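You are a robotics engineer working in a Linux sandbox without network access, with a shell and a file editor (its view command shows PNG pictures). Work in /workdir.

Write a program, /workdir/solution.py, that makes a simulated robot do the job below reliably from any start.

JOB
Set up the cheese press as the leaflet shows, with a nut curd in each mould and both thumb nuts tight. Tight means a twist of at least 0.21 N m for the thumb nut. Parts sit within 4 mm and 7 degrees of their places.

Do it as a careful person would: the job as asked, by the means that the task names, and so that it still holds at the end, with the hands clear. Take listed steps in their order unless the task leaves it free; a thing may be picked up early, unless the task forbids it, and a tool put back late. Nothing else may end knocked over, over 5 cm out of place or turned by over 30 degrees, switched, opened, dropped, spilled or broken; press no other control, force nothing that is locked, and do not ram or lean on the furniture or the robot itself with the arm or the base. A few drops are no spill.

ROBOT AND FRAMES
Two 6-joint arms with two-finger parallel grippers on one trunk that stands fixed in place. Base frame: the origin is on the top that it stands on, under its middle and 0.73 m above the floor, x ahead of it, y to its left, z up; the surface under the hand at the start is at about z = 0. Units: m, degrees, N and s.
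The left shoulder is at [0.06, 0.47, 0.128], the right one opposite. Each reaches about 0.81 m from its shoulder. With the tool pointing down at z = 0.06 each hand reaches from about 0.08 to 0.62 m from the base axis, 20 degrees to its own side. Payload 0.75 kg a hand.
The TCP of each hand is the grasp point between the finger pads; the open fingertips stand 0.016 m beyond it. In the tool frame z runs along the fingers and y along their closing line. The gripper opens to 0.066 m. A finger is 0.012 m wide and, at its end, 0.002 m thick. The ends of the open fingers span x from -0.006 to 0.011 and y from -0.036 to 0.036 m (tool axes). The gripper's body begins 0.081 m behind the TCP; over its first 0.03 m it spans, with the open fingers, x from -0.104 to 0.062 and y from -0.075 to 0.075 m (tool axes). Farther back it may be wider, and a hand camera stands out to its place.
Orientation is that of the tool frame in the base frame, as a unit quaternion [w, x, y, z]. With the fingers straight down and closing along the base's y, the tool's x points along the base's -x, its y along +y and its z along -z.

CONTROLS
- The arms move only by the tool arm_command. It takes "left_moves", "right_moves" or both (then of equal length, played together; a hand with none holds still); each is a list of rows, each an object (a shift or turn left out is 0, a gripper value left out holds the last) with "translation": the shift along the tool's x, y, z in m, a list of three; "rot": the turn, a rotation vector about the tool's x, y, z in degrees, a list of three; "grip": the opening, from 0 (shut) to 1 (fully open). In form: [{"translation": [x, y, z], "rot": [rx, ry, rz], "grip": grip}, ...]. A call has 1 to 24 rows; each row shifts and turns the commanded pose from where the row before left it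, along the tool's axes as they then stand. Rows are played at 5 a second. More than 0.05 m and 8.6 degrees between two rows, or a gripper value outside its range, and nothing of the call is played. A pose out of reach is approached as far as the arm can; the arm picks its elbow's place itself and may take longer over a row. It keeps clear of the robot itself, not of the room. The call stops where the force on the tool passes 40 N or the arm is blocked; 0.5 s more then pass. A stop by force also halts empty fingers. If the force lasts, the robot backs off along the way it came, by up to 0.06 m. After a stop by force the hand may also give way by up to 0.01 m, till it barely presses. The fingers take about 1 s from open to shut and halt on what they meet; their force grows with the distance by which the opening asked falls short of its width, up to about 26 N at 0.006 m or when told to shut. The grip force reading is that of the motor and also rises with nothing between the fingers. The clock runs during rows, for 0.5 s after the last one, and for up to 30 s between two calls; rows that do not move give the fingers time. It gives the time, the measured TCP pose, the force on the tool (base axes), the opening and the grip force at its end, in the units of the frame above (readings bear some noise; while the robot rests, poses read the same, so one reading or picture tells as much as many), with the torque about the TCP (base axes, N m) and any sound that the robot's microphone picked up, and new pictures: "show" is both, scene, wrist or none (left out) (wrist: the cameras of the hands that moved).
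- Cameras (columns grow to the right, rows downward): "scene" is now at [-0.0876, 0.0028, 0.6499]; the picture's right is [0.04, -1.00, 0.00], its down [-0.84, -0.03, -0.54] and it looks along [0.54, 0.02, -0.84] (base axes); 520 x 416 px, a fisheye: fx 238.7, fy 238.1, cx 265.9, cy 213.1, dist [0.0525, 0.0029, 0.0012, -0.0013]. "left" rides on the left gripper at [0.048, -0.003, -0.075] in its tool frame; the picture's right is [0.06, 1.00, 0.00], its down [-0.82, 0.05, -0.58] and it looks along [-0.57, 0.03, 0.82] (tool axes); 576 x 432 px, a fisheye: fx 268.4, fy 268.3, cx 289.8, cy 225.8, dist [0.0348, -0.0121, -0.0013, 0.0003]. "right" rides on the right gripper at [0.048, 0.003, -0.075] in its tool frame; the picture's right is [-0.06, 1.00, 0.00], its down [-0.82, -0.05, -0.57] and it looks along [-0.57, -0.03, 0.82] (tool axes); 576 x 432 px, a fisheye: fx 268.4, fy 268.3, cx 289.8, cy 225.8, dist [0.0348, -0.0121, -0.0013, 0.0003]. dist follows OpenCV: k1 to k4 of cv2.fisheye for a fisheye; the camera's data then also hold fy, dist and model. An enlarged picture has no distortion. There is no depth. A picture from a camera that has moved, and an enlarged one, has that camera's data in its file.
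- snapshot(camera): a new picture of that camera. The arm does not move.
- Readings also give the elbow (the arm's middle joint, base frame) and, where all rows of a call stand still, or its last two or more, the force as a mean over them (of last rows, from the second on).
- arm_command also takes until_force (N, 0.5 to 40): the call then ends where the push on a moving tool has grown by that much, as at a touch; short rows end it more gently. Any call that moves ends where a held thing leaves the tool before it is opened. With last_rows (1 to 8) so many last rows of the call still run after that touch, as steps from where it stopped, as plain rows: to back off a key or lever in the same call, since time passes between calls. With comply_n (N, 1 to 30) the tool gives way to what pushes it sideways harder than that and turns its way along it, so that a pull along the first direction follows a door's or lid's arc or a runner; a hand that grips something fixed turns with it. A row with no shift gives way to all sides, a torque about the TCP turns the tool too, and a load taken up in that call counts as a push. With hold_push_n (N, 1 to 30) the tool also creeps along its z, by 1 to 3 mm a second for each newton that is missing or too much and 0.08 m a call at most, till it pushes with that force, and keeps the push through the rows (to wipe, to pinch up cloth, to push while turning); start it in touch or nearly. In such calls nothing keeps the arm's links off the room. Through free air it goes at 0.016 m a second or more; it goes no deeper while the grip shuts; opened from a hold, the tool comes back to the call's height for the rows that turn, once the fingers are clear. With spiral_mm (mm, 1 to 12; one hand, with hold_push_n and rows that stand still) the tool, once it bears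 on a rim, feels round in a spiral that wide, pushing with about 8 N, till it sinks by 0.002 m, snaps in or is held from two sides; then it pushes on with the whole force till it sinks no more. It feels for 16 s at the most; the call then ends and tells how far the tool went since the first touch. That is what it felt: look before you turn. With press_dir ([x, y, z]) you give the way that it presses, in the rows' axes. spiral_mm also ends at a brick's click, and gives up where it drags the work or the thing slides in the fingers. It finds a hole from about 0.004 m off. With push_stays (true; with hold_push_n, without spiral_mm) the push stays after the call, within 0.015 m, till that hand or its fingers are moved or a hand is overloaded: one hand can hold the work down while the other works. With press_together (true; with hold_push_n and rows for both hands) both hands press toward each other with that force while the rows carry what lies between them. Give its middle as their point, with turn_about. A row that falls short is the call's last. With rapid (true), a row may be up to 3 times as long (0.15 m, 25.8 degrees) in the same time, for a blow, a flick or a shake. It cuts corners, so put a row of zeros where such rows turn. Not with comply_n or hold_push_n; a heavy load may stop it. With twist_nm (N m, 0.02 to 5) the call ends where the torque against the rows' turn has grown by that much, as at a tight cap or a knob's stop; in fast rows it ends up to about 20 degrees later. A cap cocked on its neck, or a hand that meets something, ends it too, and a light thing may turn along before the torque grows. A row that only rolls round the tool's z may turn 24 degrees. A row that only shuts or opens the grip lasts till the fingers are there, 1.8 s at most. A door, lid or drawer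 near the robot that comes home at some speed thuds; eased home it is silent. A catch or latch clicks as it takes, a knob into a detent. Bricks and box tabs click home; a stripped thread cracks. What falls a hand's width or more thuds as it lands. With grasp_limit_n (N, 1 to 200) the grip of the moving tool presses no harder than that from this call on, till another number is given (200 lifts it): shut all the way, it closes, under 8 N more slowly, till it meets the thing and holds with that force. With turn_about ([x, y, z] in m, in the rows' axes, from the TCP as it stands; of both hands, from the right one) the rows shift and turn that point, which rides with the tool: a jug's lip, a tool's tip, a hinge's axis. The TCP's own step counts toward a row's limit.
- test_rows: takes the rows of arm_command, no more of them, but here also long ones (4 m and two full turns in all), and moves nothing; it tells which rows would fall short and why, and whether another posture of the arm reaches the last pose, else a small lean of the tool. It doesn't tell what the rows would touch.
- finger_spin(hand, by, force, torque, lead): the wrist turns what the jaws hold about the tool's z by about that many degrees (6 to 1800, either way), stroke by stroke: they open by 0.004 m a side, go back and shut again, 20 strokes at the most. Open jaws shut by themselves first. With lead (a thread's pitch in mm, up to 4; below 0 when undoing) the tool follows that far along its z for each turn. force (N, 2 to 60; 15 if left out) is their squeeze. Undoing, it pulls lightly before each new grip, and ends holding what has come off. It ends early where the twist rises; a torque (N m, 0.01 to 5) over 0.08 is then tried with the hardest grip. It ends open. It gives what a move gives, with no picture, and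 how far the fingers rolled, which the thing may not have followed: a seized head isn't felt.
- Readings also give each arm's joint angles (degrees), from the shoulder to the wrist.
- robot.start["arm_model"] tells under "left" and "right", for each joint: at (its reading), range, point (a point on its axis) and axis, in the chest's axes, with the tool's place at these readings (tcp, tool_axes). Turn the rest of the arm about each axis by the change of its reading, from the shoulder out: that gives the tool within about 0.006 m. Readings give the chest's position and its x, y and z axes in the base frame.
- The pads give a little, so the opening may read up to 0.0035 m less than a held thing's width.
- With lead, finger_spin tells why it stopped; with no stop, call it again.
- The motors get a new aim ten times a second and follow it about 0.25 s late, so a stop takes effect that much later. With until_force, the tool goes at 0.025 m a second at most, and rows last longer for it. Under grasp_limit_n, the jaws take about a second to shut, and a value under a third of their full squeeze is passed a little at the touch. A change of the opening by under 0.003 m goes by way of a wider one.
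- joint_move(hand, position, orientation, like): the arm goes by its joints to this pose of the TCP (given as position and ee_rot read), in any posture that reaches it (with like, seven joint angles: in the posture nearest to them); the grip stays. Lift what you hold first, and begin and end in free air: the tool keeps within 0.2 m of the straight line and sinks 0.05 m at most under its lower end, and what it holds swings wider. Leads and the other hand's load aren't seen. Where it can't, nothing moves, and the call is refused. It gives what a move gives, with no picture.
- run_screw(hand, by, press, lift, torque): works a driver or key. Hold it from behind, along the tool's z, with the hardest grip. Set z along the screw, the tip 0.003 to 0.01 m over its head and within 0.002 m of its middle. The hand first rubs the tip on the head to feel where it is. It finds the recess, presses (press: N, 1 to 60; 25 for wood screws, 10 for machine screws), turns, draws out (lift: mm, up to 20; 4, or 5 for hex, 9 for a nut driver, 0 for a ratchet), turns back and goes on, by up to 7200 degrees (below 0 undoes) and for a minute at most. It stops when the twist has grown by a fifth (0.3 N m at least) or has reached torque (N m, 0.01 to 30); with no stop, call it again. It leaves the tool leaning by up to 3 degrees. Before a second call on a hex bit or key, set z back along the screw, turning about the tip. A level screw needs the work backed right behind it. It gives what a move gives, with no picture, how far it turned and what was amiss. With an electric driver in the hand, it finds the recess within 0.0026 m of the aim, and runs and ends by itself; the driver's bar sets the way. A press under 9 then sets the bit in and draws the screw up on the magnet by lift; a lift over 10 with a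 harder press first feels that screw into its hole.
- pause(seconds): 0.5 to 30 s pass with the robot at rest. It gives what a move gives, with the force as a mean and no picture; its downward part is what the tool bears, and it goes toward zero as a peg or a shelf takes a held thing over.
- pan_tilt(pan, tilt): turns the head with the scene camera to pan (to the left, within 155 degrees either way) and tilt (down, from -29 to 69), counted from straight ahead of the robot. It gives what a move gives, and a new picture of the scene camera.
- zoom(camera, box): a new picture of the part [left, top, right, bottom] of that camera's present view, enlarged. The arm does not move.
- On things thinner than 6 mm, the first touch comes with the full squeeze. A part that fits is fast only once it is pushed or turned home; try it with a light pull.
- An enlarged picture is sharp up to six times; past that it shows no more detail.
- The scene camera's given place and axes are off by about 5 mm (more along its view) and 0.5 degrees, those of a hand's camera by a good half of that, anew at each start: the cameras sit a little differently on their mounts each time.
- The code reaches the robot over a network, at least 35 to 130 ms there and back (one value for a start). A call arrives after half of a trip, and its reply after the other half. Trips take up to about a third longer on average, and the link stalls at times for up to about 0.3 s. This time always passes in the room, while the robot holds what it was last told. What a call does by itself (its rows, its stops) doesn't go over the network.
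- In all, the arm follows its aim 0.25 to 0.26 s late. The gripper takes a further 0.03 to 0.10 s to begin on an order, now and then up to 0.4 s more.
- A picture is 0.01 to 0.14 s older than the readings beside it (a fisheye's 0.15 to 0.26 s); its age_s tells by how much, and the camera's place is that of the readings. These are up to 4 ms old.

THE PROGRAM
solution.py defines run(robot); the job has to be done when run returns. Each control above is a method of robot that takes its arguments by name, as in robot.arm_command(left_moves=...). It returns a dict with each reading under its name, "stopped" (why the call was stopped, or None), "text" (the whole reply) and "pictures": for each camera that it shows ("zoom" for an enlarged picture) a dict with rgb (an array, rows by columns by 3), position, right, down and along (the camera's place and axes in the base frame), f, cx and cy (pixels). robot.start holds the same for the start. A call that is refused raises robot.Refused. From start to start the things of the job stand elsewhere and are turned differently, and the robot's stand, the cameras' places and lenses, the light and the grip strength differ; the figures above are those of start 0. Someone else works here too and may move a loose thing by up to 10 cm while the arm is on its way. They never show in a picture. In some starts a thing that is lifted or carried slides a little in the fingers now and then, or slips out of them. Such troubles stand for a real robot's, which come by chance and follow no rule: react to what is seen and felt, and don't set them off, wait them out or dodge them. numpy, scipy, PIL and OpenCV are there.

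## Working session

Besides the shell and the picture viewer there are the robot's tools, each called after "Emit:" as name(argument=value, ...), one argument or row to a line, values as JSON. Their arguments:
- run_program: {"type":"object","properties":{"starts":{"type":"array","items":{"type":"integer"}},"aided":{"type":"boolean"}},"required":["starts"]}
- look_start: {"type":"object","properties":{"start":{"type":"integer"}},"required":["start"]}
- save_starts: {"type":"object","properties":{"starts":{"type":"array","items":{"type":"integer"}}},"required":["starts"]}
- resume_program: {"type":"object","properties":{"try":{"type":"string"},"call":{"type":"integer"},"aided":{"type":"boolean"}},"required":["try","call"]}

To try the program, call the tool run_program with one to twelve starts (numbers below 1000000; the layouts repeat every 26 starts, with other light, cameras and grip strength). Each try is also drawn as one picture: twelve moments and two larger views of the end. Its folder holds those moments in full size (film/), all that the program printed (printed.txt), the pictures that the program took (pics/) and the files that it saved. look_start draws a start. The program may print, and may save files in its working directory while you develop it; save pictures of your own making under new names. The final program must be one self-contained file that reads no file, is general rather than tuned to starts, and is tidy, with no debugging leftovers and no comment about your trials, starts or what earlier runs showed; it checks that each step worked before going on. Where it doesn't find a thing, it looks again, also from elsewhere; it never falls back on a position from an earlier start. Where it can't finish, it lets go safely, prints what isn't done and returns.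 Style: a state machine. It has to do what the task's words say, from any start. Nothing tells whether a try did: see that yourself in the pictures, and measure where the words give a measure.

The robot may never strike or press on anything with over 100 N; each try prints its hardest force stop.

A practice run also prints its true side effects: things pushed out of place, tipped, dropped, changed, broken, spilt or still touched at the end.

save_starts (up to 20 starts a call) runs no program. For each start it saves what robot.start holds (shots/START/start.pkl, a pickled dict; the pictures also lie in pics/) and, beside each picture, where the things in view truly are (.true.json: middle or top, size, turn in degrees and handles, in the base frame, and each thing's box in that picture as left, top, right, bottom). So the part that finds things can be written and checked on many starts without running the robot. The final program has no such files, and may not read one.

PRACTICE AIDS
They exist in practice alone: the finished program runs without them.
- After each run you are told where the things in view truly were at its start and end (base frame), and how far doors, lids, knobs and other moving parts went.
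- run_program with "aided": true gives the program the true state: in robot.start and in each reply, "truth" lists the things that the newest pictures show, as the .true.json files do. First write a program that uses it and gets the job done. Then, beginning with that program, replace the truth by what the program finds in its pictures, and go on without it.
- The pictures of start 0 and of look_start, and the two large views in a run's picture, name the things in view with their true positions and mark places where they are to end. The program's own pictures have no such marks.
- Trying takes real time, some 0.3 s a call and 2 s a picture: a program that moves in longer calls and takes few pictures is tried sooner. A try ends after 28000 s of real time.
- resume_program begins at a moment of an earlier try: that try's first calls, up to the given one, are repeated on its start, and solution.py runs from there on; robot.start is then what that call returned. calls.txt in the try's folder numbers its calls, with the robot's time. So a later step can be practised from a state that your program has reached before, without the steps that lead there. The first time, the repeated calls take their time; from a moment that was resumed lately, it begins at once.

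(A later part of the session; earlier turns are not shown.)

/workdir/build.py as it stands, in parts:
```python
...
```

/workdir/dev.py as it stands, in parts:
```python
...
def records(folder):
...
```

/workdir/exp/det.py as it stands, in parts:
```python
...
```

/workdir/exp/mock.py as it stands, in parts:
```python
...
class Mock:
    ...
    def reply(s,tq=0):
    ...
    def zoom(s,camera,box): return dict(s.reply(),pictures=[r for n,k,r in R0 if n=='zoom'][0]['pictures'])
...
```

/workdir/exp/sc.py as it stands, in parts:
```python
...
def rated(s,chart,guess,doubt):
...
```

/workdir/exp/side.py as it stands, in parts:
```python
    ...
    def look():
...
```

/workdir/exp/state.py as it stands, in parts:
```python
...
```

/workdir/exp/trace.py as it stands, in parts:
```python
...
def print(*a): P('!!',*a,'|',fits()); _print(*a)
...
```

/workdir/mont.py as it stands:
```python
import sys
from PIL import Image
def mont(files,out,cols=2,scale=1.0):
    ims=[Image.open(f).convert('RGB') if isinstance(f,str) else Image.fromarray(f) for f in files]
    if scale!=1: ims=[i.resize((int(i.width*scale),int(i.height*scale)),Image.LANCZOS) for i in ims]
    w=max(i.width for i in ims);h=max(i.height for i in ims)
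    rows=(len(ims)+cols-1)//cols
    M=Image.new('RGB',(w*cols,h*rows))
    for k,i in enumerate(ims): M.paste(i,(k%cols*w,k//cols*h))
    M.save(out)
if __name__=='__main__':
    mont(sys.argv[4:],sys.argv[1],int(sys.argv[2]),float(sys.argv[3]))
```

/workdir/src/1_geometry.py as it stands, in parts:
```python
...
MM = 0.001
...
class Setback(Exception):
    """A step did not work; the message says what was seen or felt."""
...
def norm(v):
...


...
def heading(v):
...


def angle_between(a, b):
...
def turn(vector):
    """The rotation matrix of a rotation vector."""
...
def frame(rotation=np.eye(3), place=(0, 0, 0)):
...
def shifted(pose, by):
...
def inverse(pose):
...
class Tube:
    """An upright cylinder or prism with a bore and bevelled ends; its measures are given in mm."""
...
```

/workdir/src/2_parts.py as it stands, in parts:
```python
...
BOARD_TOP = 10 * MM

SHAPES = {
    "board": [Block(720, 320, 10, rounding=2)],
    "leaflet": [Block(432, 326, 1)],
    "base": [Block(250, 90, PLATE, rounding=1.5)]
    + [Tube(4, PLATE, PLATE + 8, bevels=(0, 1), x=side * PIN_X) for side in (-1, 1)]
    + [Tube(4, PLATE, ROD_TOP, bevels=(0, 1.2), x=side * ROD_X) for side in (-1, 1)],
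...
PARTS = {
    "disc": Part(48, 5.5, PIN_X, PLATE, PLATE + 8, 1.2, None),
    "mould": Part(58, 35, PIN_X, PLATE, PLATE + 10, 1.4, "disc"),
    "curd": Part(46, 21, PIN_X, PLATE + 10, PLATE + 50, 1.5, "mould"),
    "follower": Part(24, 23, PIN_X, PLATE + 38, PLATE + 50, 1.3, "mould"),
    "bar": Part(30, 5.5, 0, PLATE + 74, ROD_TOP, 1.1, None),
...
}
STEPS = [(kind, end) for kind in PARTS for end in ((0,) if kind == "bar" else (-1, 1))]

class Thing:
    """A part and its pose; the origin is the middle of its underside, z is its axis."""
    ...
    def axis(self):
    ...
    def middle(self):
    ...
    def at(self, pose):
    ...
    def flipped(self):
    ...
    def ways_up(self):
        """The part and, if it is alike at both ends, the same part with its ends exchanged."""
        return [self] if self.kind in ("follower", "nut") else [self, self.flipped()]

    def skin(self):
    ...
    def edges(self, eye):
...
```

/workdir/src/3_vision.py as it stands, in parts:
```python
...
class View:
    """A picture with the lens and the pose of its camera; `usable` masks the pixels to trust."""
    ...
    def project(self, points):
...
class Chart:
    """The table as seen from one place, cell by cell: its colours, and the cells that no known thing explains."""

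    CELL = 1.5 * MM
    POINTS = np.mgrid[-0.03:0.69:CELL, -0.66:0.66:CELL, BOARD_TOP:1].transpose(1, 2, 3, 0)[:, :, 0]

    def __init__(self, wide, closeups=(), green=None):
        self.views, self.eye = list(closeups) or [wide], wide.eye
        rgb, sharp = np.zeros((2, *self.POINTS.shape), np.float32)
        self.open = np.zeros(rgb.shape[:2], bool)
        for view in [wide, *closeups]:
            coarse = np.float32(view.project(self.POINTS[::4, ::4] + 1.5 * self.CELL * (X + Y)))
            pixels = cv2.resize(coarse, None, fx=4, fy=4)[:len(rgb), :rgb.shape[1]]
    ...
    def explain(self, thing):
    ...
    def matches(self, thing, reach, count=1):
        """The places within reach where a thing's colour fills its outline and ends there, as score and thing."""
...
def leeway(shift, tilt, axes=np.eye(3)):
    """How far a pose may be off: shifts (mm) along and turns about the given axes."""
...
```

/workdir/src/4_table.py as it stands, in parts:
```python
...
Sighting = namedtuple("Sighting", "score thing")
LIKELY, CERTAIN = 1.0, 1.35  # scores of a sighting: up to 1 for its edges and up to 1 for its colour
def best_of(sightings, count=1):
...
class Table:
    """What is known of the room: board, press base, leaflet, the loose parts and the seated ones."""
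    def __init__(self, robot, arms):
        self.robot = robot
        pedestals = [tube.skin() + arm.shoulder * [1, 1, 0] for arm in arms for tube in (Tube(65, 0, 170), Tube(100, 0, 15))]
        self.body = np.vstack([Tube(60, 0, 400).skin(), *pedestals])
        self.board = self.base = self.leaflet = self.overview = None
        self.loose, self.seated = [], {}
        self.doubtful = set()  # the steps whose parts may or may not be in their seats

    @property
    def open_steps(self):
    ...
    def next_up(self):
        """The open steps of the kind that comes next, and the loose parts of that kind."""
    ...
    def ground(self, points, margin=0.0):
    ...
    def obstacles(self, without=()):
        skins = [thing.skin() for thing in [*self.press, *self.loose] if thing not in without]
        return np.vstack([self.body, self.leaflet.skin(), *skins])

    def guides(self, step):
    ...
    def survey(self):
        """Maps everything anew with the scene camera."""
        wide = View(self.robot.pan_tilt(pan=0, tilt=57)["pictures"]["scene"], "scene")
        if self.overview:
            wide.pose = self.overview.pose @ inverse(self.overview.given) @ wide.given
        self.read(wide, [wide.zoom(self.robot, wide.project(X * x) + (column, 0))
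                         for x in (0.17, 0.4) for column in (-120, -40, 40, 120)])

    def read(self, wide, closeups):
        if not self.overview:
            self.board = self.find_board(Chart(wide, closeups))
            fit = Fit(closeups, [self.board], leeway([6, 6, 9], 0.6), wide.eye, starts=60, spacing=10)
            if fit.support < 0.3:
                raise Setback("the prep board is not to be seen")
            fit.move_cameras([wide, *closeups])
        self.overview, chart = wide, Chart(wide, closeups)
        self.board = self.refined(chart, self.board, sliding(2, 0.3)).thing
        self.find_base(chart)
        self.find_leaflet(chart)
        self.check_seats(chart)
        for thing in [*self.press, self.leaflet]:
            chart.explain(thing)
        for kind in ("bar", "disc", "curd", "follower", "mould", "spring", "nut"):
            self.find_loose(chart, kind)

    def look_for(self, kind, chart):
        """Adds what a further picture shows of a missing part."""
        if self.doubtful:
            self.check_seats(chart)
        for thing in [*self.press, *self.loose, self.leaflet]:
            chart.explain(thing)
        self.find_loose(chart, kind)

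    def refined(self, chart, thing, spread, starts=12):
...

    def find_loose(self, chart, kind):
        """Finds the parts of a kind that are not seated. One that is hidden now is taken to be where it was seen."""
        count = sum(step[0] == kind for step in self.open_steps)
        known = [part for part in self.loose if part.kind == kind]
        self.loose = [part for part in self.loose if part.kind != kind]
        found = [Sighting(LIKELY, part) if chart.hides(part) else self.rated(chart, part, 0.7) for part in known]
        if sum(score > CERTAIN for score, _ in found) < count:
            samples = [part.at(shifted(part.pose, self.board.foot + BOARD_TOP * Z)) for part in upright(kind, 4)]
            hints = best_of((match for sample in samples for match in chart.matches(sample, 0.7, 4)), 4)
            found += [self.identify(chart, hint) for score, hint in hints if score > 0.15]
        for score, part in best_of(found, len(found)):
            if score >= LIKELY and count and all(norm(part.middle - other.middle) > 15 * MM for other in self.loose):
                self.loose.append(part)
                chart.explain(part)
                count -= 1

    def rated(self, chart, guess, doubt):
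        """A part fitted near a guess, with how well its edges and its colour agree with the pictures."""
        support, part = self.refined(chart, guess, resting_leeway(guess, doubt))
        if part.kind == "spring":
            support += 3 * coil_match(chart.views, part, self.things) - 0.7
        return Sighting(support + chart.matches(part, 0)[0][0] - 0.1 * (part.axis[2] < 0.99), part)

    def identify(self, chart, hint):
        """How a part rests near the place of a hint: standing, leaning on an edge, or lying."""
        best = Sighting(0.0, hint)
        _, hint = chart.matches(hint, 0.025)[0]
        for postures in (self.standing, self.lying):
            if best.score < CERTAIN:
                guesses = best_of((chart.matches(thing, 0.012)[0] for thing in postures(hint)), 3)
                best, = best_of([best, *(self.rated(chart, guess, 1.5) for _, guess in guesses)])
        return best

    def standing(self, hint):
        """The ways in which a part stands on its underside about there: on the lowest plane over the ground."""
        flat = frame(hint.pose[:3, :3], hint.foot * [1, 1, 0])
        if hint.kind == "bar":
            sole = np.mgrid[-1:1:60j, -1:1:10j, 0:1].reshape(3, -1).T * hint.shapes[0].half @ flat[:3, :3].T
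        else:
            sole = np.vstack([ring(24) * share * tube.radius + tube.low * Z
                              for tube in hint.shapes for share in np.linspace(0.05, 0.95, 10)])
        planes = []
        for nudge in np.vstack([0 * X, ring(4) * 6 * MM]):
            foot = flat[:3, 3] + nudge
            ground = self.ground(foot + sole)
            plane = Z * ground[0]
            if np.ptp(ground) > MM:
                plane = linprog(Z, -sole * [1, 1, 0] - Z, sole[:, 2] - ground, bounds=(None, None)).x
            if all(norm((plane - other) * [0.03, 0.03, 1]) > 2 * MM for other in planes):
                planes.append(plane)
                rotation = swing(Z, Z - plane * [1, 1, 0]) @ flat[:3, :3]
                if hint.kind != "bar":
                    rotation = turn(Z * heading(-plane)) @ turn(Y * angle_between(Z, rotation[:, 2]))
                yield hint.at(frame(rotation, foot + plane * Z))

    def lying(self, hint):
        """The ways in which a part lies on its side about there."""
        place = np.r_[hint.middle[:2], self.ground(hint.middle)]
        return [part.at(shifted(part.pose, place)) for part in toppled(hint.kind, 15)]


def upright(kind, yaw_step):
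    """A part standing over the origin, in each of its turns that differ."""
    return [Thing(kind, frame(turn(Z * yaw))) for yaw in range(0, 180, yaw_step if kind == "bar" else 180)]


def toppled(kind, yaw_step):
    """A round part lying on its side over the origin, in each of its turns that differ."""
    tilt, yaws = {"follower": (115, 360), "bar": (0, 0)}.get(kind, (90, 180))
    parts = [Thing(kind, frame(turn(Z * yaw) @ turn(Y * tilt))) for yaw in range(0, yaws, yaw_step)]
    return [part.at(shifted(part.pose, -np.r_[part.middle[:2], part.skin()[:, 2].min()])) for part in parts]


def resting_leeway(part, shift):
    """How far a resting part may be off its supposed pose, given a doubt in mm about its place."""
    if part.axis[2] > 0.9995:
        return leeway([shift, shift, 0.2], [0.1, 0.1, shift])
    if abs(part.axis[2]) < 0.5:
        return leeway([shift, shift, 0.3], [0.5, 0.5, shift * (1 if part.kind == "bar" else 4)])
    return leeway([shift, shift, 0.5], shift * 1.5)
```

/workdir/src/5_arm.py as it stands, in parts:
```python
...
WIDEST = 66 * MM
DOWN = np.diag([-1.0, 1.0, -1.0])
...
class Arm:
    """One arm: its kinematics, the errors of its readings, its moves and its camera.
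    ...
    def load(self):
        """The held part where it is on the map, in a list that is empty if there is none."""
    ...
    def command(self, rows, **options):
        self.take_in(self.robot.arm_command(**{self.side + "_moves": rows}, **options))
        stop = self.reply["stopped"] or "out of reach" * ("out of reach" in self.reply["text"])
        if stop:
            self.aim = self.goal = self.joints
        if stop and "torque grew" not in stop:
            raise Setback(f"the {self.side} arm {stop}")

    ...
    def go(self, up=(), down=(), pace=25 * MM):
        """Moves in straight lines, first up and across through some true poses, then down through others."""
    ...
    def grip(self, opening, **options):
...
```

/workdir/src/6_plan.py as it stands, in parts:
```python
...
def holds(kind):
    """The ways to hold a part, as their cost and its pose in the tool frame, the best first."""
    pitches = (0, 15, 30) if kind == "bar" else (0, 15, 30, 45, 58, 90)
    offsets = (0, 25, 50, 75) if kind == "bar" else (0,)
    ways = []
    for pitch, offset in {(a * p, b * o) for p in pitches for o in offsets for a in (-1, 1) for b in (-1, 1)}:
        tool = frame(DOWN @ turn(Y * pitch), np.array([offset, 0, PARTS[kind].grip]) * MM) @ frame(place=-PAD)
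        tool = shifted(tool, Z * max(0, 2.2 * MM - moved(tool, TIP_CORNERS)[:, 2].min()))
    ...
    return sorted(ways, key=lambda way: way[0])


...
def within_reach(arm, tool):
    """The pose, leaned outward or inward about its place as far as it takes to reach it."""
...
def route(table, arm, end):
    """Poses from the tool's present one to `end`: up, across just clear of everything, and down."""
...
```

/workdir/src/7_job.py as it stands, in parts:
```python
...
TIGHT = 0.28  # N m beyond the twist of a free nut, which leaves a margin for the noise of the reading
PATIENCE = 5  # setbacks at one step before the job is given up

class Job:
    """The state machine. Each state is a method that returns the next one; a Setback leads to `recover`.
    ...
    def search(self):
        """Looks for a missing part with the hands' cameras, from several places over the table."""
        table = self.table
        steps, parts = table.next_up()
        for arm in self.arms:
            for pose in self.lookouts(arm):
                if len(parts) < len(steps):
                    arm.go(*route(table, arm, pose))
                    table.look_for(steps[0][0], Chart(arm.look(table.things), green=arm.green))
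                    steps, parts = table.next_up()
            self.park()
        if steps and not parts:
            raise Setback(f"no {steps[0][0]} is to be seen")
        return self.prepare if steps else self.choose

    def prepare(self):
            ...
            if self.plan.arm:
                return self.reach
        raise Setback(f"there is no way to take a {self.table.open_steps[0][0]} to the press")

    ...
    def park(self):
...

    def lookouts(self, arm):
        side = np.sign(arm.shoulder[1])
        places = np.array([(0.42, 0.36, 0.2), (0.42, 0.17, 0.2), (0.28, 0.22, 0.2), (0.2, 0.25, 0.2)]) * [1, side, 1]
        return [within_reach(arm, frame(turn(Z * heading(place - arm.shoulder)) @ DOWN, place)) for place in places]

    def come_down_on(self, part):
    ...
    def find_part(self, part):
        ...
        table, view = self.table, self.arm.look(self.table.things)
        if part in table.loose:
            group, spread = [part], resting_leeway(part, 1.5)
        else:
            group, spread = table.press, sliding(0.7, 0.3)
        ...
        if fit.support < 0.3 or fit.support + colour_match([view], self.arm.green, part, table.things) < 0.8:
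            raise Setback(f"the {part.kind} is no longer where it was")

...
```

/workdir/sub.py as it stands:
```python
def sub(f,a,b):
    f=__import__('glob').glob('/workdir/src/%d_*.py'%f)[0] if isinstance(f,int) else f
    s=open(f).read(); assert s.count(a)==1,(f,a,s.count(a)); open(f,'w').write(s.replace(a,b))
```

```bash
cd /workdir && python3 - <<'E'
from sub import sub
sub(3,'''np.mgrid[-0.03:0.69:CELL, -0.66:0.66:CELL, BOARD_TOP:1]''','''np.mgrid[-0.09:0.69:CELL, -0.72:0.72:CELL, BOARD_TOP:1]''')
sub(4,'''        pedestals = [tube.skin() + arm.shoulder * [1, 1, 0] for arm in arms for tube in (Tube(65, 0, 170), Tube(100, 0, 15))]
        self.body = np.vstack([Tube(60, 0, 400).skin(), *pedestals])
''','''        self.fixtures = [Thing("flange", frame()), *(Thing("pedestal", frame(place=arm.shoulder * [1, 1, 0])) for arm in arms)]
''')
sub(4,'''        self.doubtful = set()  # the steps whose parts may or may not be in their seats
''','''        self.doubtful = set()  # the steps whose parts may or may not be in their seats
        self.refuted = []  # the loose parts that were not as they seemed
''')
sub(4,'''        skins = [thing.skin() for thing in [*self.press, *self.loose] if thing not in without]
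        return np.vstack([self.body, self.leaflet.skin(), *skins])
''','''        things = [Thing("trunk", frame()), *self.fixtures, self.leaflet, *self.press, *self.loose]
        return np.vstack([thing.skin() for thing in things if thing not in without])
''')
sub(2,'''SHAPES = {
''','''SHAPES = {
    "trunk": [Tube(40, 0, 400)],
    "flange": [Tube(62, 0, 25)],
    "pedestal": [Tube(100, 0, 15), Tube(65, 0, 170)],
''')
sub(4,'''        self.read(wide, [wide.zoom(self.robot, wide.project(X * x) + (column, 0))
                         for x in (0.17, 0.4) for column in (-120, -40, 40, 120)])
''','''        self.read(wide, self.closeups(wide, (0.17, 0.4), 120))

    def closeups(self, wide, distances, half_width):
        return [wide.zoom(self.robot, wide.project(X * x) + (column, 0))
                for x in distances for column in range(-half_width, half_width + 1, 80)]

    def whole_chart(self):
        """The scene camera's chart of the table out to its edges."""
        return Chart(self.overview, self.closeups(self.overview, (0, 0.17, 0.4), 200), self.green)
''')
sub(4,'''        self.board = self.base = self.leaflet = self.overview = None''','''        self.board = self.base = self.leaflet = self.overview = self.green = None''')
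sub(4,'''        self.overview, chart = wide, Chart(wide, closeups)
''','''        chart = Chart(wide, closeups)
        self.overview, self.green = wide, chart.green
''')
sub(4,'''        for thing in [*self.press, self.leaflet]:''','''        for thing in [*self.fixtures, self.leaflet, *self.press]:''')
sub(4,'''        for thing in [*self.press, *self.loose, self.leaflet]:
            chart.explain(thing)
        self.find_loose(chart, kind)
''','''        for thing in [*self.fixtures, self.leaflet, *self.press, *self.loose]:
            chart.explain(thing)
        self.find_loose(chart, kind, hints=8)

    def refute(self, part):
        self.loose.remove(part)
        self.refuted.append(part)
''')
sub(4,'''    def find_loose(self, chart, kind):''','''    def find_loose(self, chart, kind, hints=4):''')
sub(4,'''            hints = best_of((match for sample in samples for match in chart.matches(sample, 0.7, 4)), 4)
            found += [self.identify(chart, hint) for score, hint in hints if score > 0.15]
''','''            matches = best_of((match for sample in samples for match in chart.matches(sample, 0.7, hints)), hints)
            found = [(score + 0.2, part) for score, part in found if score >= LIKELY]
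            found += [self.identify(chart, hint) for score, hint in matches if score > 0.15]
''')
sub(4,'''        return Sighting(support + chart.matches(part, 0)[0][0] - 0.1 * (part.axis[2] < 0.99), part)
''','''        refuted = sum(norm(part.middle - other.middle) < 6 * MM and angle_between(part.axis, other.axis) < 10 for other in self.refuted)
        return Sighting(support + chart.matches(part, 0)[0][0] - 0.1 * (part.axis[2] < 0.99) - 0.2 * refuted, part)
''')
sub(4,'''        """How a part rests near the place of a hint: standing, leaning on an edge, or lying."""
        best = Sighting(0.0, hint)
        _, hint = chart.matches(hint, 0.025)[0]
        for postures in (self.standing, self.lying):
            if best.score < CERTAIN:
                guesses = best_of((chart.matches(thing, 0.012)[0] for thing in postures(hint)), 3)
                best, = best_of([best, *(self.rated(chart, guess, 1.5) for _, guess in guesses)])
        return best
''','''        """How a part rests near the place of a hint: standing, lying, or propped on something."""
        best = Sighting(0.0, hint)
        _, hint = chart.matches(hint, 0.025)[0]
        place = np.r_[hint.middle[:2], self.ground(hint.middle)]
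        lying, leaning = ([part.at(shifted(part.pose, place)) for part in parts] for parts in (toppled(hint.kind, 15), propped(hint)))
        for postures, doubt, least in ((self.standing(hint), 1.5, 0), (lying, 1.5, 0), (leaning, 4, 0.4)):
            if best.score < CERTAIN:
                guesses = best_of((chart.matches(thing, 0.012)[0] for thing in postures), 4)
                best, = best_of([best, *(self.rated(chart, guess, doubt) for score, guess in guesses if score >= least)])
        return best
''')
sub(4,'''        """The ways in which a part stands on its underside about there: on the lowest plane over the ground."""''','''        """The ways in which a part stands on an end about there: on the lowest plane over the ground."""''')
sub(4,'''                yield hint.at(frame(rotation, foot + plane * Z))

    def lying(self, hint):
        """The ways in which a part lies on its side about there."""
        place = np.r_[hint.middle[:2], self.ground(hint.middle)]
        return [part.at(shifted(part.pose, place)) for part in toppled(hint.kind, 15)]


def upright(kind, yaw_step):
    """A part standing over the origin, in each of its turns that differ."""
    return [Thing(kind, frame(turn(Z * yaw))) for yaw in range(0, 180, yaw_step if kind == "bar" else 180)]


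def toppled(kind, yaw_step):
    """A round part lying on its side over the origin, in each of its turns that differ."""
    tilt, yaws = {"follower": (115, 360), "bar": (0, 0)}.get(kind, (90, 180))
    parts = [Thing(kind, frame(turn(Z * yaw) @ turn(Y * tilt))) for yaw in range(0, yaws, yaw_step)]
    return [part.at(shifted(part.pose, -np.r_[part.middle[:2], part.skin()[:, 2].min()])) for part in parts]


def resting_leeway(part, shift):
    """How far a resting part may be off its supposed pose, given a doubt in mm about its place."""
    if part.axis[2] > 0.9995:
        return leeway([shift, shift, 0.2], [0.1, 0.1, shift])
    if abs(part.axis[2]) < 0.5:
        return leeway([shift, shift, 0.3], [0.5, 0.5, shift * (1 if part.kind == "bar" else 4)])
    return leeway([shift, shift, 0.5], shift * 1.5)
''','''                part = hint.at(frame(rotation, foot + plane * Z))
                yield from [part, part.flipped()] if part.kind in ONE_WAY_UP else [part]


def tilted(kind, tilts, yaws):
    """A part that rests over the origin, in each of these attitudes."""
    parts = [Thing(kind, frame(turn(Z * yaw) @ turn(Y * tilt))) for tilt in tilts for yaw in yaws]
    return [part.at(shifted(part.pose, -np.r_[part.middle[:2], part.skin()[:, 2].min()])) for part in parts]


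def upright(kind, yaw_step):
    return tilted(kind, [0], range(0, 180, yaw_step if kind == "bar" else 180))


def toppled(kind, yaw_step):
    return tilted(kind, SIDE_TILTS.get(kind, [90]), range(0, 360 if kind in ONE_WAY_UP else 180, yaw_step))


def propped(hint):
    if hint.kind == "bar":
        return tilted("bar", range(-24, 25, 5), heading(hint.pose[:3, 0]) + np.arange(-16, 17, 4))
    return tilted(hint.kind, range(16, 170 if hint.kind in ONE_WAY_UP else 90, 21), range(0, 360, 24))


def resting_leeway(part, shift):
    """How far a resting part may be off its supposed pose, given a doubt in mm about its place."""
    if abs(part.axis[2]) > 0.9995:
        return leeway([shift, shift, 0.2], [0.1, 0.1, shift])
    if any(abs(angle_between(Z, part.axis) - tilt) < 2 for tilt in SIDE_TILTS.get(part.kind, [90])):
        return leeway([shift, shift, 0.3], [0.5, 0.5, 4 * shift])
    return leeway([shift, shift, max(shift / 3, 0.5)], shift * (0.7 if part.kind == "bar" else 1.5))
''')
sub(2,'''STEPS = [''','''ONE_WAY_UP = ("follower", "nut")  # the other parts are alike at both ends
SIDE_TILTS = {"follower": [115], "bar": []}  # of a part that lies on its side, if not 90 degrees
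STEPS = [''')
sub(2,'''        return [self] if self.kind in ("follower", "nut") else''','''        return [self] if self.kind in ONE_WAY_UP else''')
sub(6,'''    pitches = (0, 15, 30) if kind == "bar" else (0, 15, 30, 45, 58, 90)
''','''    pitches = (0, 15, 30) if kind == "bar" else (0, 15, 30, 45, 58, 90) + (135,) * (kind == "nut")
''')
sub(5,'''        stop = self.reply["stopped"] or "out of reach" * ("out of reach" in self.reply["text"])
''','''        short = "out of reach" in self.reply["text"] and any("rot" in row for row in rows)
        stop = self.reply["stopped"] or "falls short of its aim" * short
''')
sub(7,'''        """Looks for a missing part with the hands' cameras, from several places over the table."""
        table = self.table
        steps, parts = table.next_up()
        for arm in self.arms:
            for pose in self.lookouts(arm):
                if len(parts) < len(steps):
                    arm.go(*route(table, arm, pose))
                    table.look_for(steps[0][0], Chart(arm.look(table.things), green=arm.green))
                    steps, parts = table.next_up()
            self.park()
        if steps and not parts:
''','''        """Looks for a missing part all over the table, from several places."""
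        steps, parts = self.table.next_up()
        for chart in self.outlooks():
            self.table.look_for(steps[0][0], chart)
            steps, parts = self.table.next_up()
            if len(parts) >= len(steps):
                break
        self.park()
        if steps and not parts:
''')
sub(7,'''        raise Setback(f"there is no way to take a''','''        for part in self.table.next_up()[1]:
            self.table.refute(part)
        raise Setback(f"there is no way to take a''')
sub(7,'''    def lookouts(self, arm):
        side = np.sign(arm.shoulder[1])
        places = np.array([(0.42, 0.36, 0.2), (0.42, 0.17, 0.2), (0.28, 0.22, 0.2), (0.2, 0.25, 0.2)]) * [1, side, 1]
        return [within_reach(arm, frame(turn(Z * heading(place - arm.shoulder)) @ DOWN, place)) for place in places]
''','''    def outlooks(self):
        """Charts from the head, from each hand as it goes over the table, and of what the resting arm hid."""
        table = self.table
        yield table.whole_chart()
        for arm in self.arms:
            for place in LOOKOUTS * [1, np.sign(arm.shoulder[1]), 1]:
                arm.go(*route(table, arm, within_reach(arm, frame(turn(Z * heading(place - arm.shoulder)) @ DOWN, place))))
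                yield Chart(arm.look(table.things), green=arm.green)
            yield table.whole_chart()
            self.park()
''')
sub(7,'''PATIENCE = 5''','''LOOKOUTS = np.array([(0.42, 0.36, 0.2), (0.42, 0.17, 0.2), (0.28, 0.22, 0.2), (0.2, 0.25, 0.2)])  # for the left hand
PATIENCE = 5''')
sub(7,'''            raise Setback(f"the {part.kind} is no longer where it was")''','''            if part in table.loose:
                table.refute(part)
            raise Setback(f"the {part.kind} is no longer where it was")''')
E
python3 exp/det.py; python3 -c "S=33;exec(open('exp/mock.py').read())" | tail -3
```

```text
26 23.2s 13 z -0.9 [-0.14 -0.21] base 0.0 10.0 leaf [625. -81. 133.] ['disc 2.0mm 0/0 s0.00', 'mould 1.6mm 0/0 s0.00', 'nut 1.9mm 0/0 s0.00']
27 23.0s 13 z -0.3 [ 0.   -0.03] base 0.0 10.0 leaf [ 624. -111.  133.] ['curd 1.6mm 0/21 s0.00', 'follower 4.4mm 0/26 s0.00']
28 19.6s 13 z -0.4 [-0.05 -0.03] base 0.0 10.0 leaf [629. -15. 133.] []
29 17.9s 13 z -0.3 [-0.06 -0.08] base 0.9 8.1 leaf [634. -13. 133.] ['base 2.1mm -0/1 s0.00', 'curd 0.1mm -2/17 s0.00', 'mould 2.5mm 1/13 s0.00', 'spring 2.7mm 0/90 s0.00']
30 22.3s 13 z -0.6 [-0.09 -0.15] base 0.0 10.0 leaf [625. -59. 133.] ['disc 1.6mm 0/0 s0.00', 'curd 1.7mm 0/21 s0.00', 'mould 3.1mm -0/13 s0.00']
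32 21.0s 13 z -0.3 [-0.02 -0.02] base 0.0 10.0 leaf [625. -12. 133.] []
33 19.1s 13 z -0.3 [ 0.01 -0.06] base 0.0 10.0 leaf [ 625. -110.  133.] ['curd 0.2mm -2/20 s0.00']
34 15.5s 13 z -0.9 [-0.07 -0.09] base 0.0 10.0 leaf [628.  31. 133.] ['disc 1.6mm 0/0 s0.00', 'spring 0.7mm 14/0 s0.00', 'nut 1.5mm 0/0 s0.00']
35 13.7s 13 z -0.5 [ 0.12 -0.12] base 1.0 8.0 leaf [625. -10. 133.] ['base 2.8mm 0/1 s0.00', 'curd 8.4mm 56/19 s0.00', 'mould 1.6mm 0/0 s0.00']
36 13.3s 13 z -0.4 [-0.04 -0.09] base 0.0 10.0 leaf [627. -21. 133.] ['mould 1.8mm 1/13 s0.00', 'nut 1.4mm -5/16 s0.00']
37 15.5s 13 z -0.4 [ 0.06 -0.13] base 0.0 10.0 leaf [632.   9. 133.] ['mould 1.7mm -0/13 s0.00']
38 18.2s 13 z -0.3 [-0.04 -0.05] base 0.0 10.0 leaf [ 633. -116.  133.] []
The press is set up and both thumb nuts are tight.
```

```bash
cd /workdir && python3 - <<'E'
from sub import sub
sub(4,'''        self.find_loose(chart, kind, hints=8)
''','''        self.astray.add(kind)
        self.find_loose(chart, kind)
''')
sub(4,'''        self.refuted.append(part)
''','''        self.refuted.append(part)
        self.astray.add(part.kind)
''')
sub(4,'''        self.refuted = []  # the loose parts that were not as they seemed
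''','''        self.refuted = []  # the loose parts that were not as they seemed
        self.astray = set()  # the kinds of which a part has gone astray, and may now rest in any way
''')
sub(4,'''    def find_loose(self, chart, kind, hints=4):''','''    def find_loose(self, chart, kind):''')
sub(4,'''            matches = best_of(''','''            hints = 8 if kind in self.astray else 4
            matches = best_of(''')
sub(4,'''        place = np.r_[hint.middle[:2], self.ground(hint.middle)]
        lying, leaning = ([part.at(shifted(part.pose, place)) for part in parts] for parts in (toppled(hint.kind, 15), propped(hint)))
        for postures, doubt, least in ((self.standing(hint), 1.5, 0), (lying, 1.5, 0), (leaning, 4, 0.4)):
            if best.score < CERTAIN:
                guesses = best_of((chart.matches(thing, 0.012)[0] for thing in postures), 4)
                best, = best_of([best, *(self.rated(chart, guess, doubt) for score, guess in guesses if score >= least)])
        return best
''','''        for postures, doubt, handicap in self.postures(hint):
            guesses = best_of((chart.matches(thing, 0.012)[0] for thing in postures), 4)
            (score, part), = best_of(self.rated(chart, guess, doubt) for _, guess in guesses)
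            best, = best_of([best, (score - handicap, part)])
            if best.score > CERTAIN + 0.2 * (hint.kind in self.astray):
                break
        return best

    def postures(self, hint):
        """Groups of ways to rest about there, the usual ones first, with the doubt in mm and a handicap."""
        def there(parts):
            return [part.at(shifted(part.pose, np.r_[hint.middle[:2], self.ground(hint.middle)])) for part in parts]

        standing, astray = list(self.standing(hint)), hint.kind in self.astray
        yield standing + [part.flipped() for part in standing if astray and part.kind in ONE_WAY_UP], 1.5, 0
        if hint.kind != "bar":
            yield there(toppled(hint.kind, 15)), 1.5, 0
        if astray:
            yield there(propped(hint)), 4, 0.12
''')
sub(4,'''                part = hint.at(frame(rotation, foot + plane * Z))
                yield from [part, part.flipped()] if part.kind in ONE_WAY_UP else [part]
''','''                yield hint.at(frame(rotation, foot + plane * Z))
''')
sub(4,"a part stands on an end about there","a part stands on its underside about there")
sub(7,'''    @staticmethod
    def take_stock(arm):
        arm.command([{}] * 4)
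        if arm.opening < 5 * MM:
            arm.held = None
''','''    def take_stock(self, arm):
        arm.command([{}] * 4)
        if arm.held and arm.opening < 5 * MM:
            self.table.astray.add(arm.held.kind)
            arm.held = None
''')
E
cat > exp/det2.py <<'E'
# first surveys of recorded runs: lowest true scores and highest false ones
exec(open('dev.py').read())
D=pickle.load(open('exp/sur.pkl','rb'))
_id=Table.identify; L=[]
def ident(s,c,h):
    r=_id(s,c,h); L.append(r); return r
Table.identify=ident
for d in sorted(sum((glob.glob('runs/%s*'%a) for a in sys.argv[1:]),[])):
    R=records(d); start=next(R)[2]
    for n,k,r in R:
        if n=='pan_tilt': break
    wide=View(r['pictures']['scene']); V=[View(next(R)[2]['pictures']['zoom']) for _ in range(8)]
    rb=type('R',(),{'start':start}); T=Table(None,[Arm(rb,s) for s in('left','right')]); L.clear()
    if 'ASTRAY' in os.environ: T.astray=set(PARTS)
    t=time.time(); T.read(wide,V); s=26+int(d.split('start')[1])%26; o=[]
    if s in D:
        W=D[s][0]; b=[w for w in W if w.kind=='board'][0]; M=b.pose@inverse(T.board.pose)
        if M[0,0]<0: M=b.pose@frame(turn(Z*180))@inverse(T.board.pose)
        for p in T.loose:
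            q=p.at(M@p.pose); w=min((w for w in W if w.kind==p.kind),key=lambda w:norm(w.middle-q.middle)); e=norm(w.middle-q.middle)*1000; a=angle_between(Z,p.axis)-w.t['tilt']
            if e>4 or abs(a)>4: o.append('%s %.1fmm %.0f/%d'%(p.kind,e,a,w.t['tilt']))
    tr=sorted((round(s,2),p.kind) for s,p in L if p in T.loose)[:3]
    fa=sorted((round(s,2),p.kind) for s,p in L if all(norm(p.middle-q.middle)>.02 for q in T.loose if q.kind==p.kind))[-2:]
    print(d[5:],'%.0fs'%(time.time()-t),len(T.loose),' '.join('%s %.2f'%x[::-1] for x in tr),'|',' '.join('%s %.2f'%x[::-1] for x in fa),o,flush=True)
E
python3 exp/det2.py 029 > /tmp/a.txt & python3 exp/det2.py 021 > /tmp/b.txt; wait; cat /tmp/a.txt /tmp/b.txt
```

```text
029_start53 16s 13 follower 1.37 mould 1.56 mould 1.60 | mould 0.54 nut 0.72 []
029_start54 16s 13 follower 1.61 spring 1.61 curd 1.65 | nut 0.75 bar 1.31 []
029_start55 15s 13 curd 1.48 follower 1.49 follower 1.53 | spring 0.79 bar 1.37 []
029_start56 14s 13 spring 1.44 mould 1.61 nut 1.63 | bar 1.21 bar 1.22 []
029_start57 16s 13 mould 1.49 nut 1.58 follower 1.60 | nut 0.75 bar 1.36 []
029_start58 15s 13 curd 1.57 mould 1.59 curd 1.61 | nut 0.52 bar 1.31 []
029_start59 16s 12 nut 1.44 curd 1.46 mould 1.47 | nut 0.76 bar 1.20 []
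029_start60 14s 13 spring 1.05 mould 1.34 curd 1.46 | mould 0.72 bar 1.27 []
029_start61 14s 13 curd 1.29 follower 1.36 nut 1.53 | nut 0.67 bar 1.31 []
029_start62 13s 13 nut 1.45 mould 1.55 spring 1.57 | nut 0.69 bar 1.30 ['nut 1.0mm -4/16']
029_start63 17s 13 follower 1.37 follower 1.41 mould 1.56 | bar 1.30 bar 1.33 []
029_start64 19s 13 mould 1.59 nut 1.60 follower 1.68 | nut 0.87 bar 1.25 []
021_start26 17s 13 nut 1.54 follower 1.59 follower 1.60 | nut 0.65 bar 1.28 []
021_start27 14s 13 follower 1.46 mould 1.61 nut 1.62 | nut 0.59 nut 0.64 ['follower 4.2mm 0/26']
021_start28 16s 13 follower 1.55 follower 1.65 curd 1.68 | nut 0.76 bar 1.32 []
021_start29 13s 13 curd 1.48 follower 1.51 disc 1.52 | nut 0.63 bar 1.35 []
021_start30 15s 13 spring 1.47 mould 1.54 nut 1.60 | bar 1.19 bar 1.20 []
021_start32 14s 13 curd 1.55 mould 1.56 curd 1.58 | mould 0.62 bar 1.30 []
021_start33 18s 13 curd 1.42 nut 1.44 mould 1.49 | nut 0.65 bar 1.17 []
021_start34 14s 11 curd 1.39 nut 1.53 mould 1.61 | nut 0.66 bar 1.30 []
021_start35 16s 13 curd 1.34 follower 1.37 nut 1.55 | nut 0.75 bar 1.31 []
021_start36 12s 13 nut 1.41 spring 1.53 spring 1.53 | bar 1.33 bar 1.35 ['nut 1.0mm -5/16']
021_start37 15s 13 follower 1.36 follower 1.48 mould 1.56 | nut 0.68 bar 1.29 []
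021_start38 14s 13 nut 1.63 mould 1.68 follower 1.69 | nut 0.70 bar 1.27 []
```

```bash
cd /workdir && cat > exp/drop.py <<'E'
# dev: lets go of parts on the way, to practise the recovery
_carry=Job.carry; _cmd=Arm.command
class DR: rng=None; arm=None; done=set()
def carry(s):
    if DR.rng is None: DR.rng=np.random.default_rng(int(s.robot.start['pictures']['scene']['rgb'].sum()))
    key=(s.kind,len(s.table.open_steps))
    if key not in DR.done:
        DR.done.add(key)
        if DR.rng.random()<globals().get('PDROP',{}).get(s.kind,.5): DR.arm=s.arm
    r=_carry(s)
    if DR.arm=='dropped':
        DR.arm=None; s.arm.grip(0); raise Setback('DROP '+s.kind)
    return r
def command(s,rows,**k):
    if DR.arm is s:
        i=int(DR.rng.integers(min(4,len(rows)-2),min(10,len(rows)-1))); rows=[dict(r) for r in rows]; rows[i]['grip']=min(1,s.opening/WIDEST+.12); DR.arm='dropped'
    return _cmd(s,rows,**k)
Job.carry=carry; Arm.command=command
def perch(s): print('ALL PLACED')
Job.perch=perch
E
python3 build.py exp/trace.py exp/drop.py
```

```text
1946 lines
```

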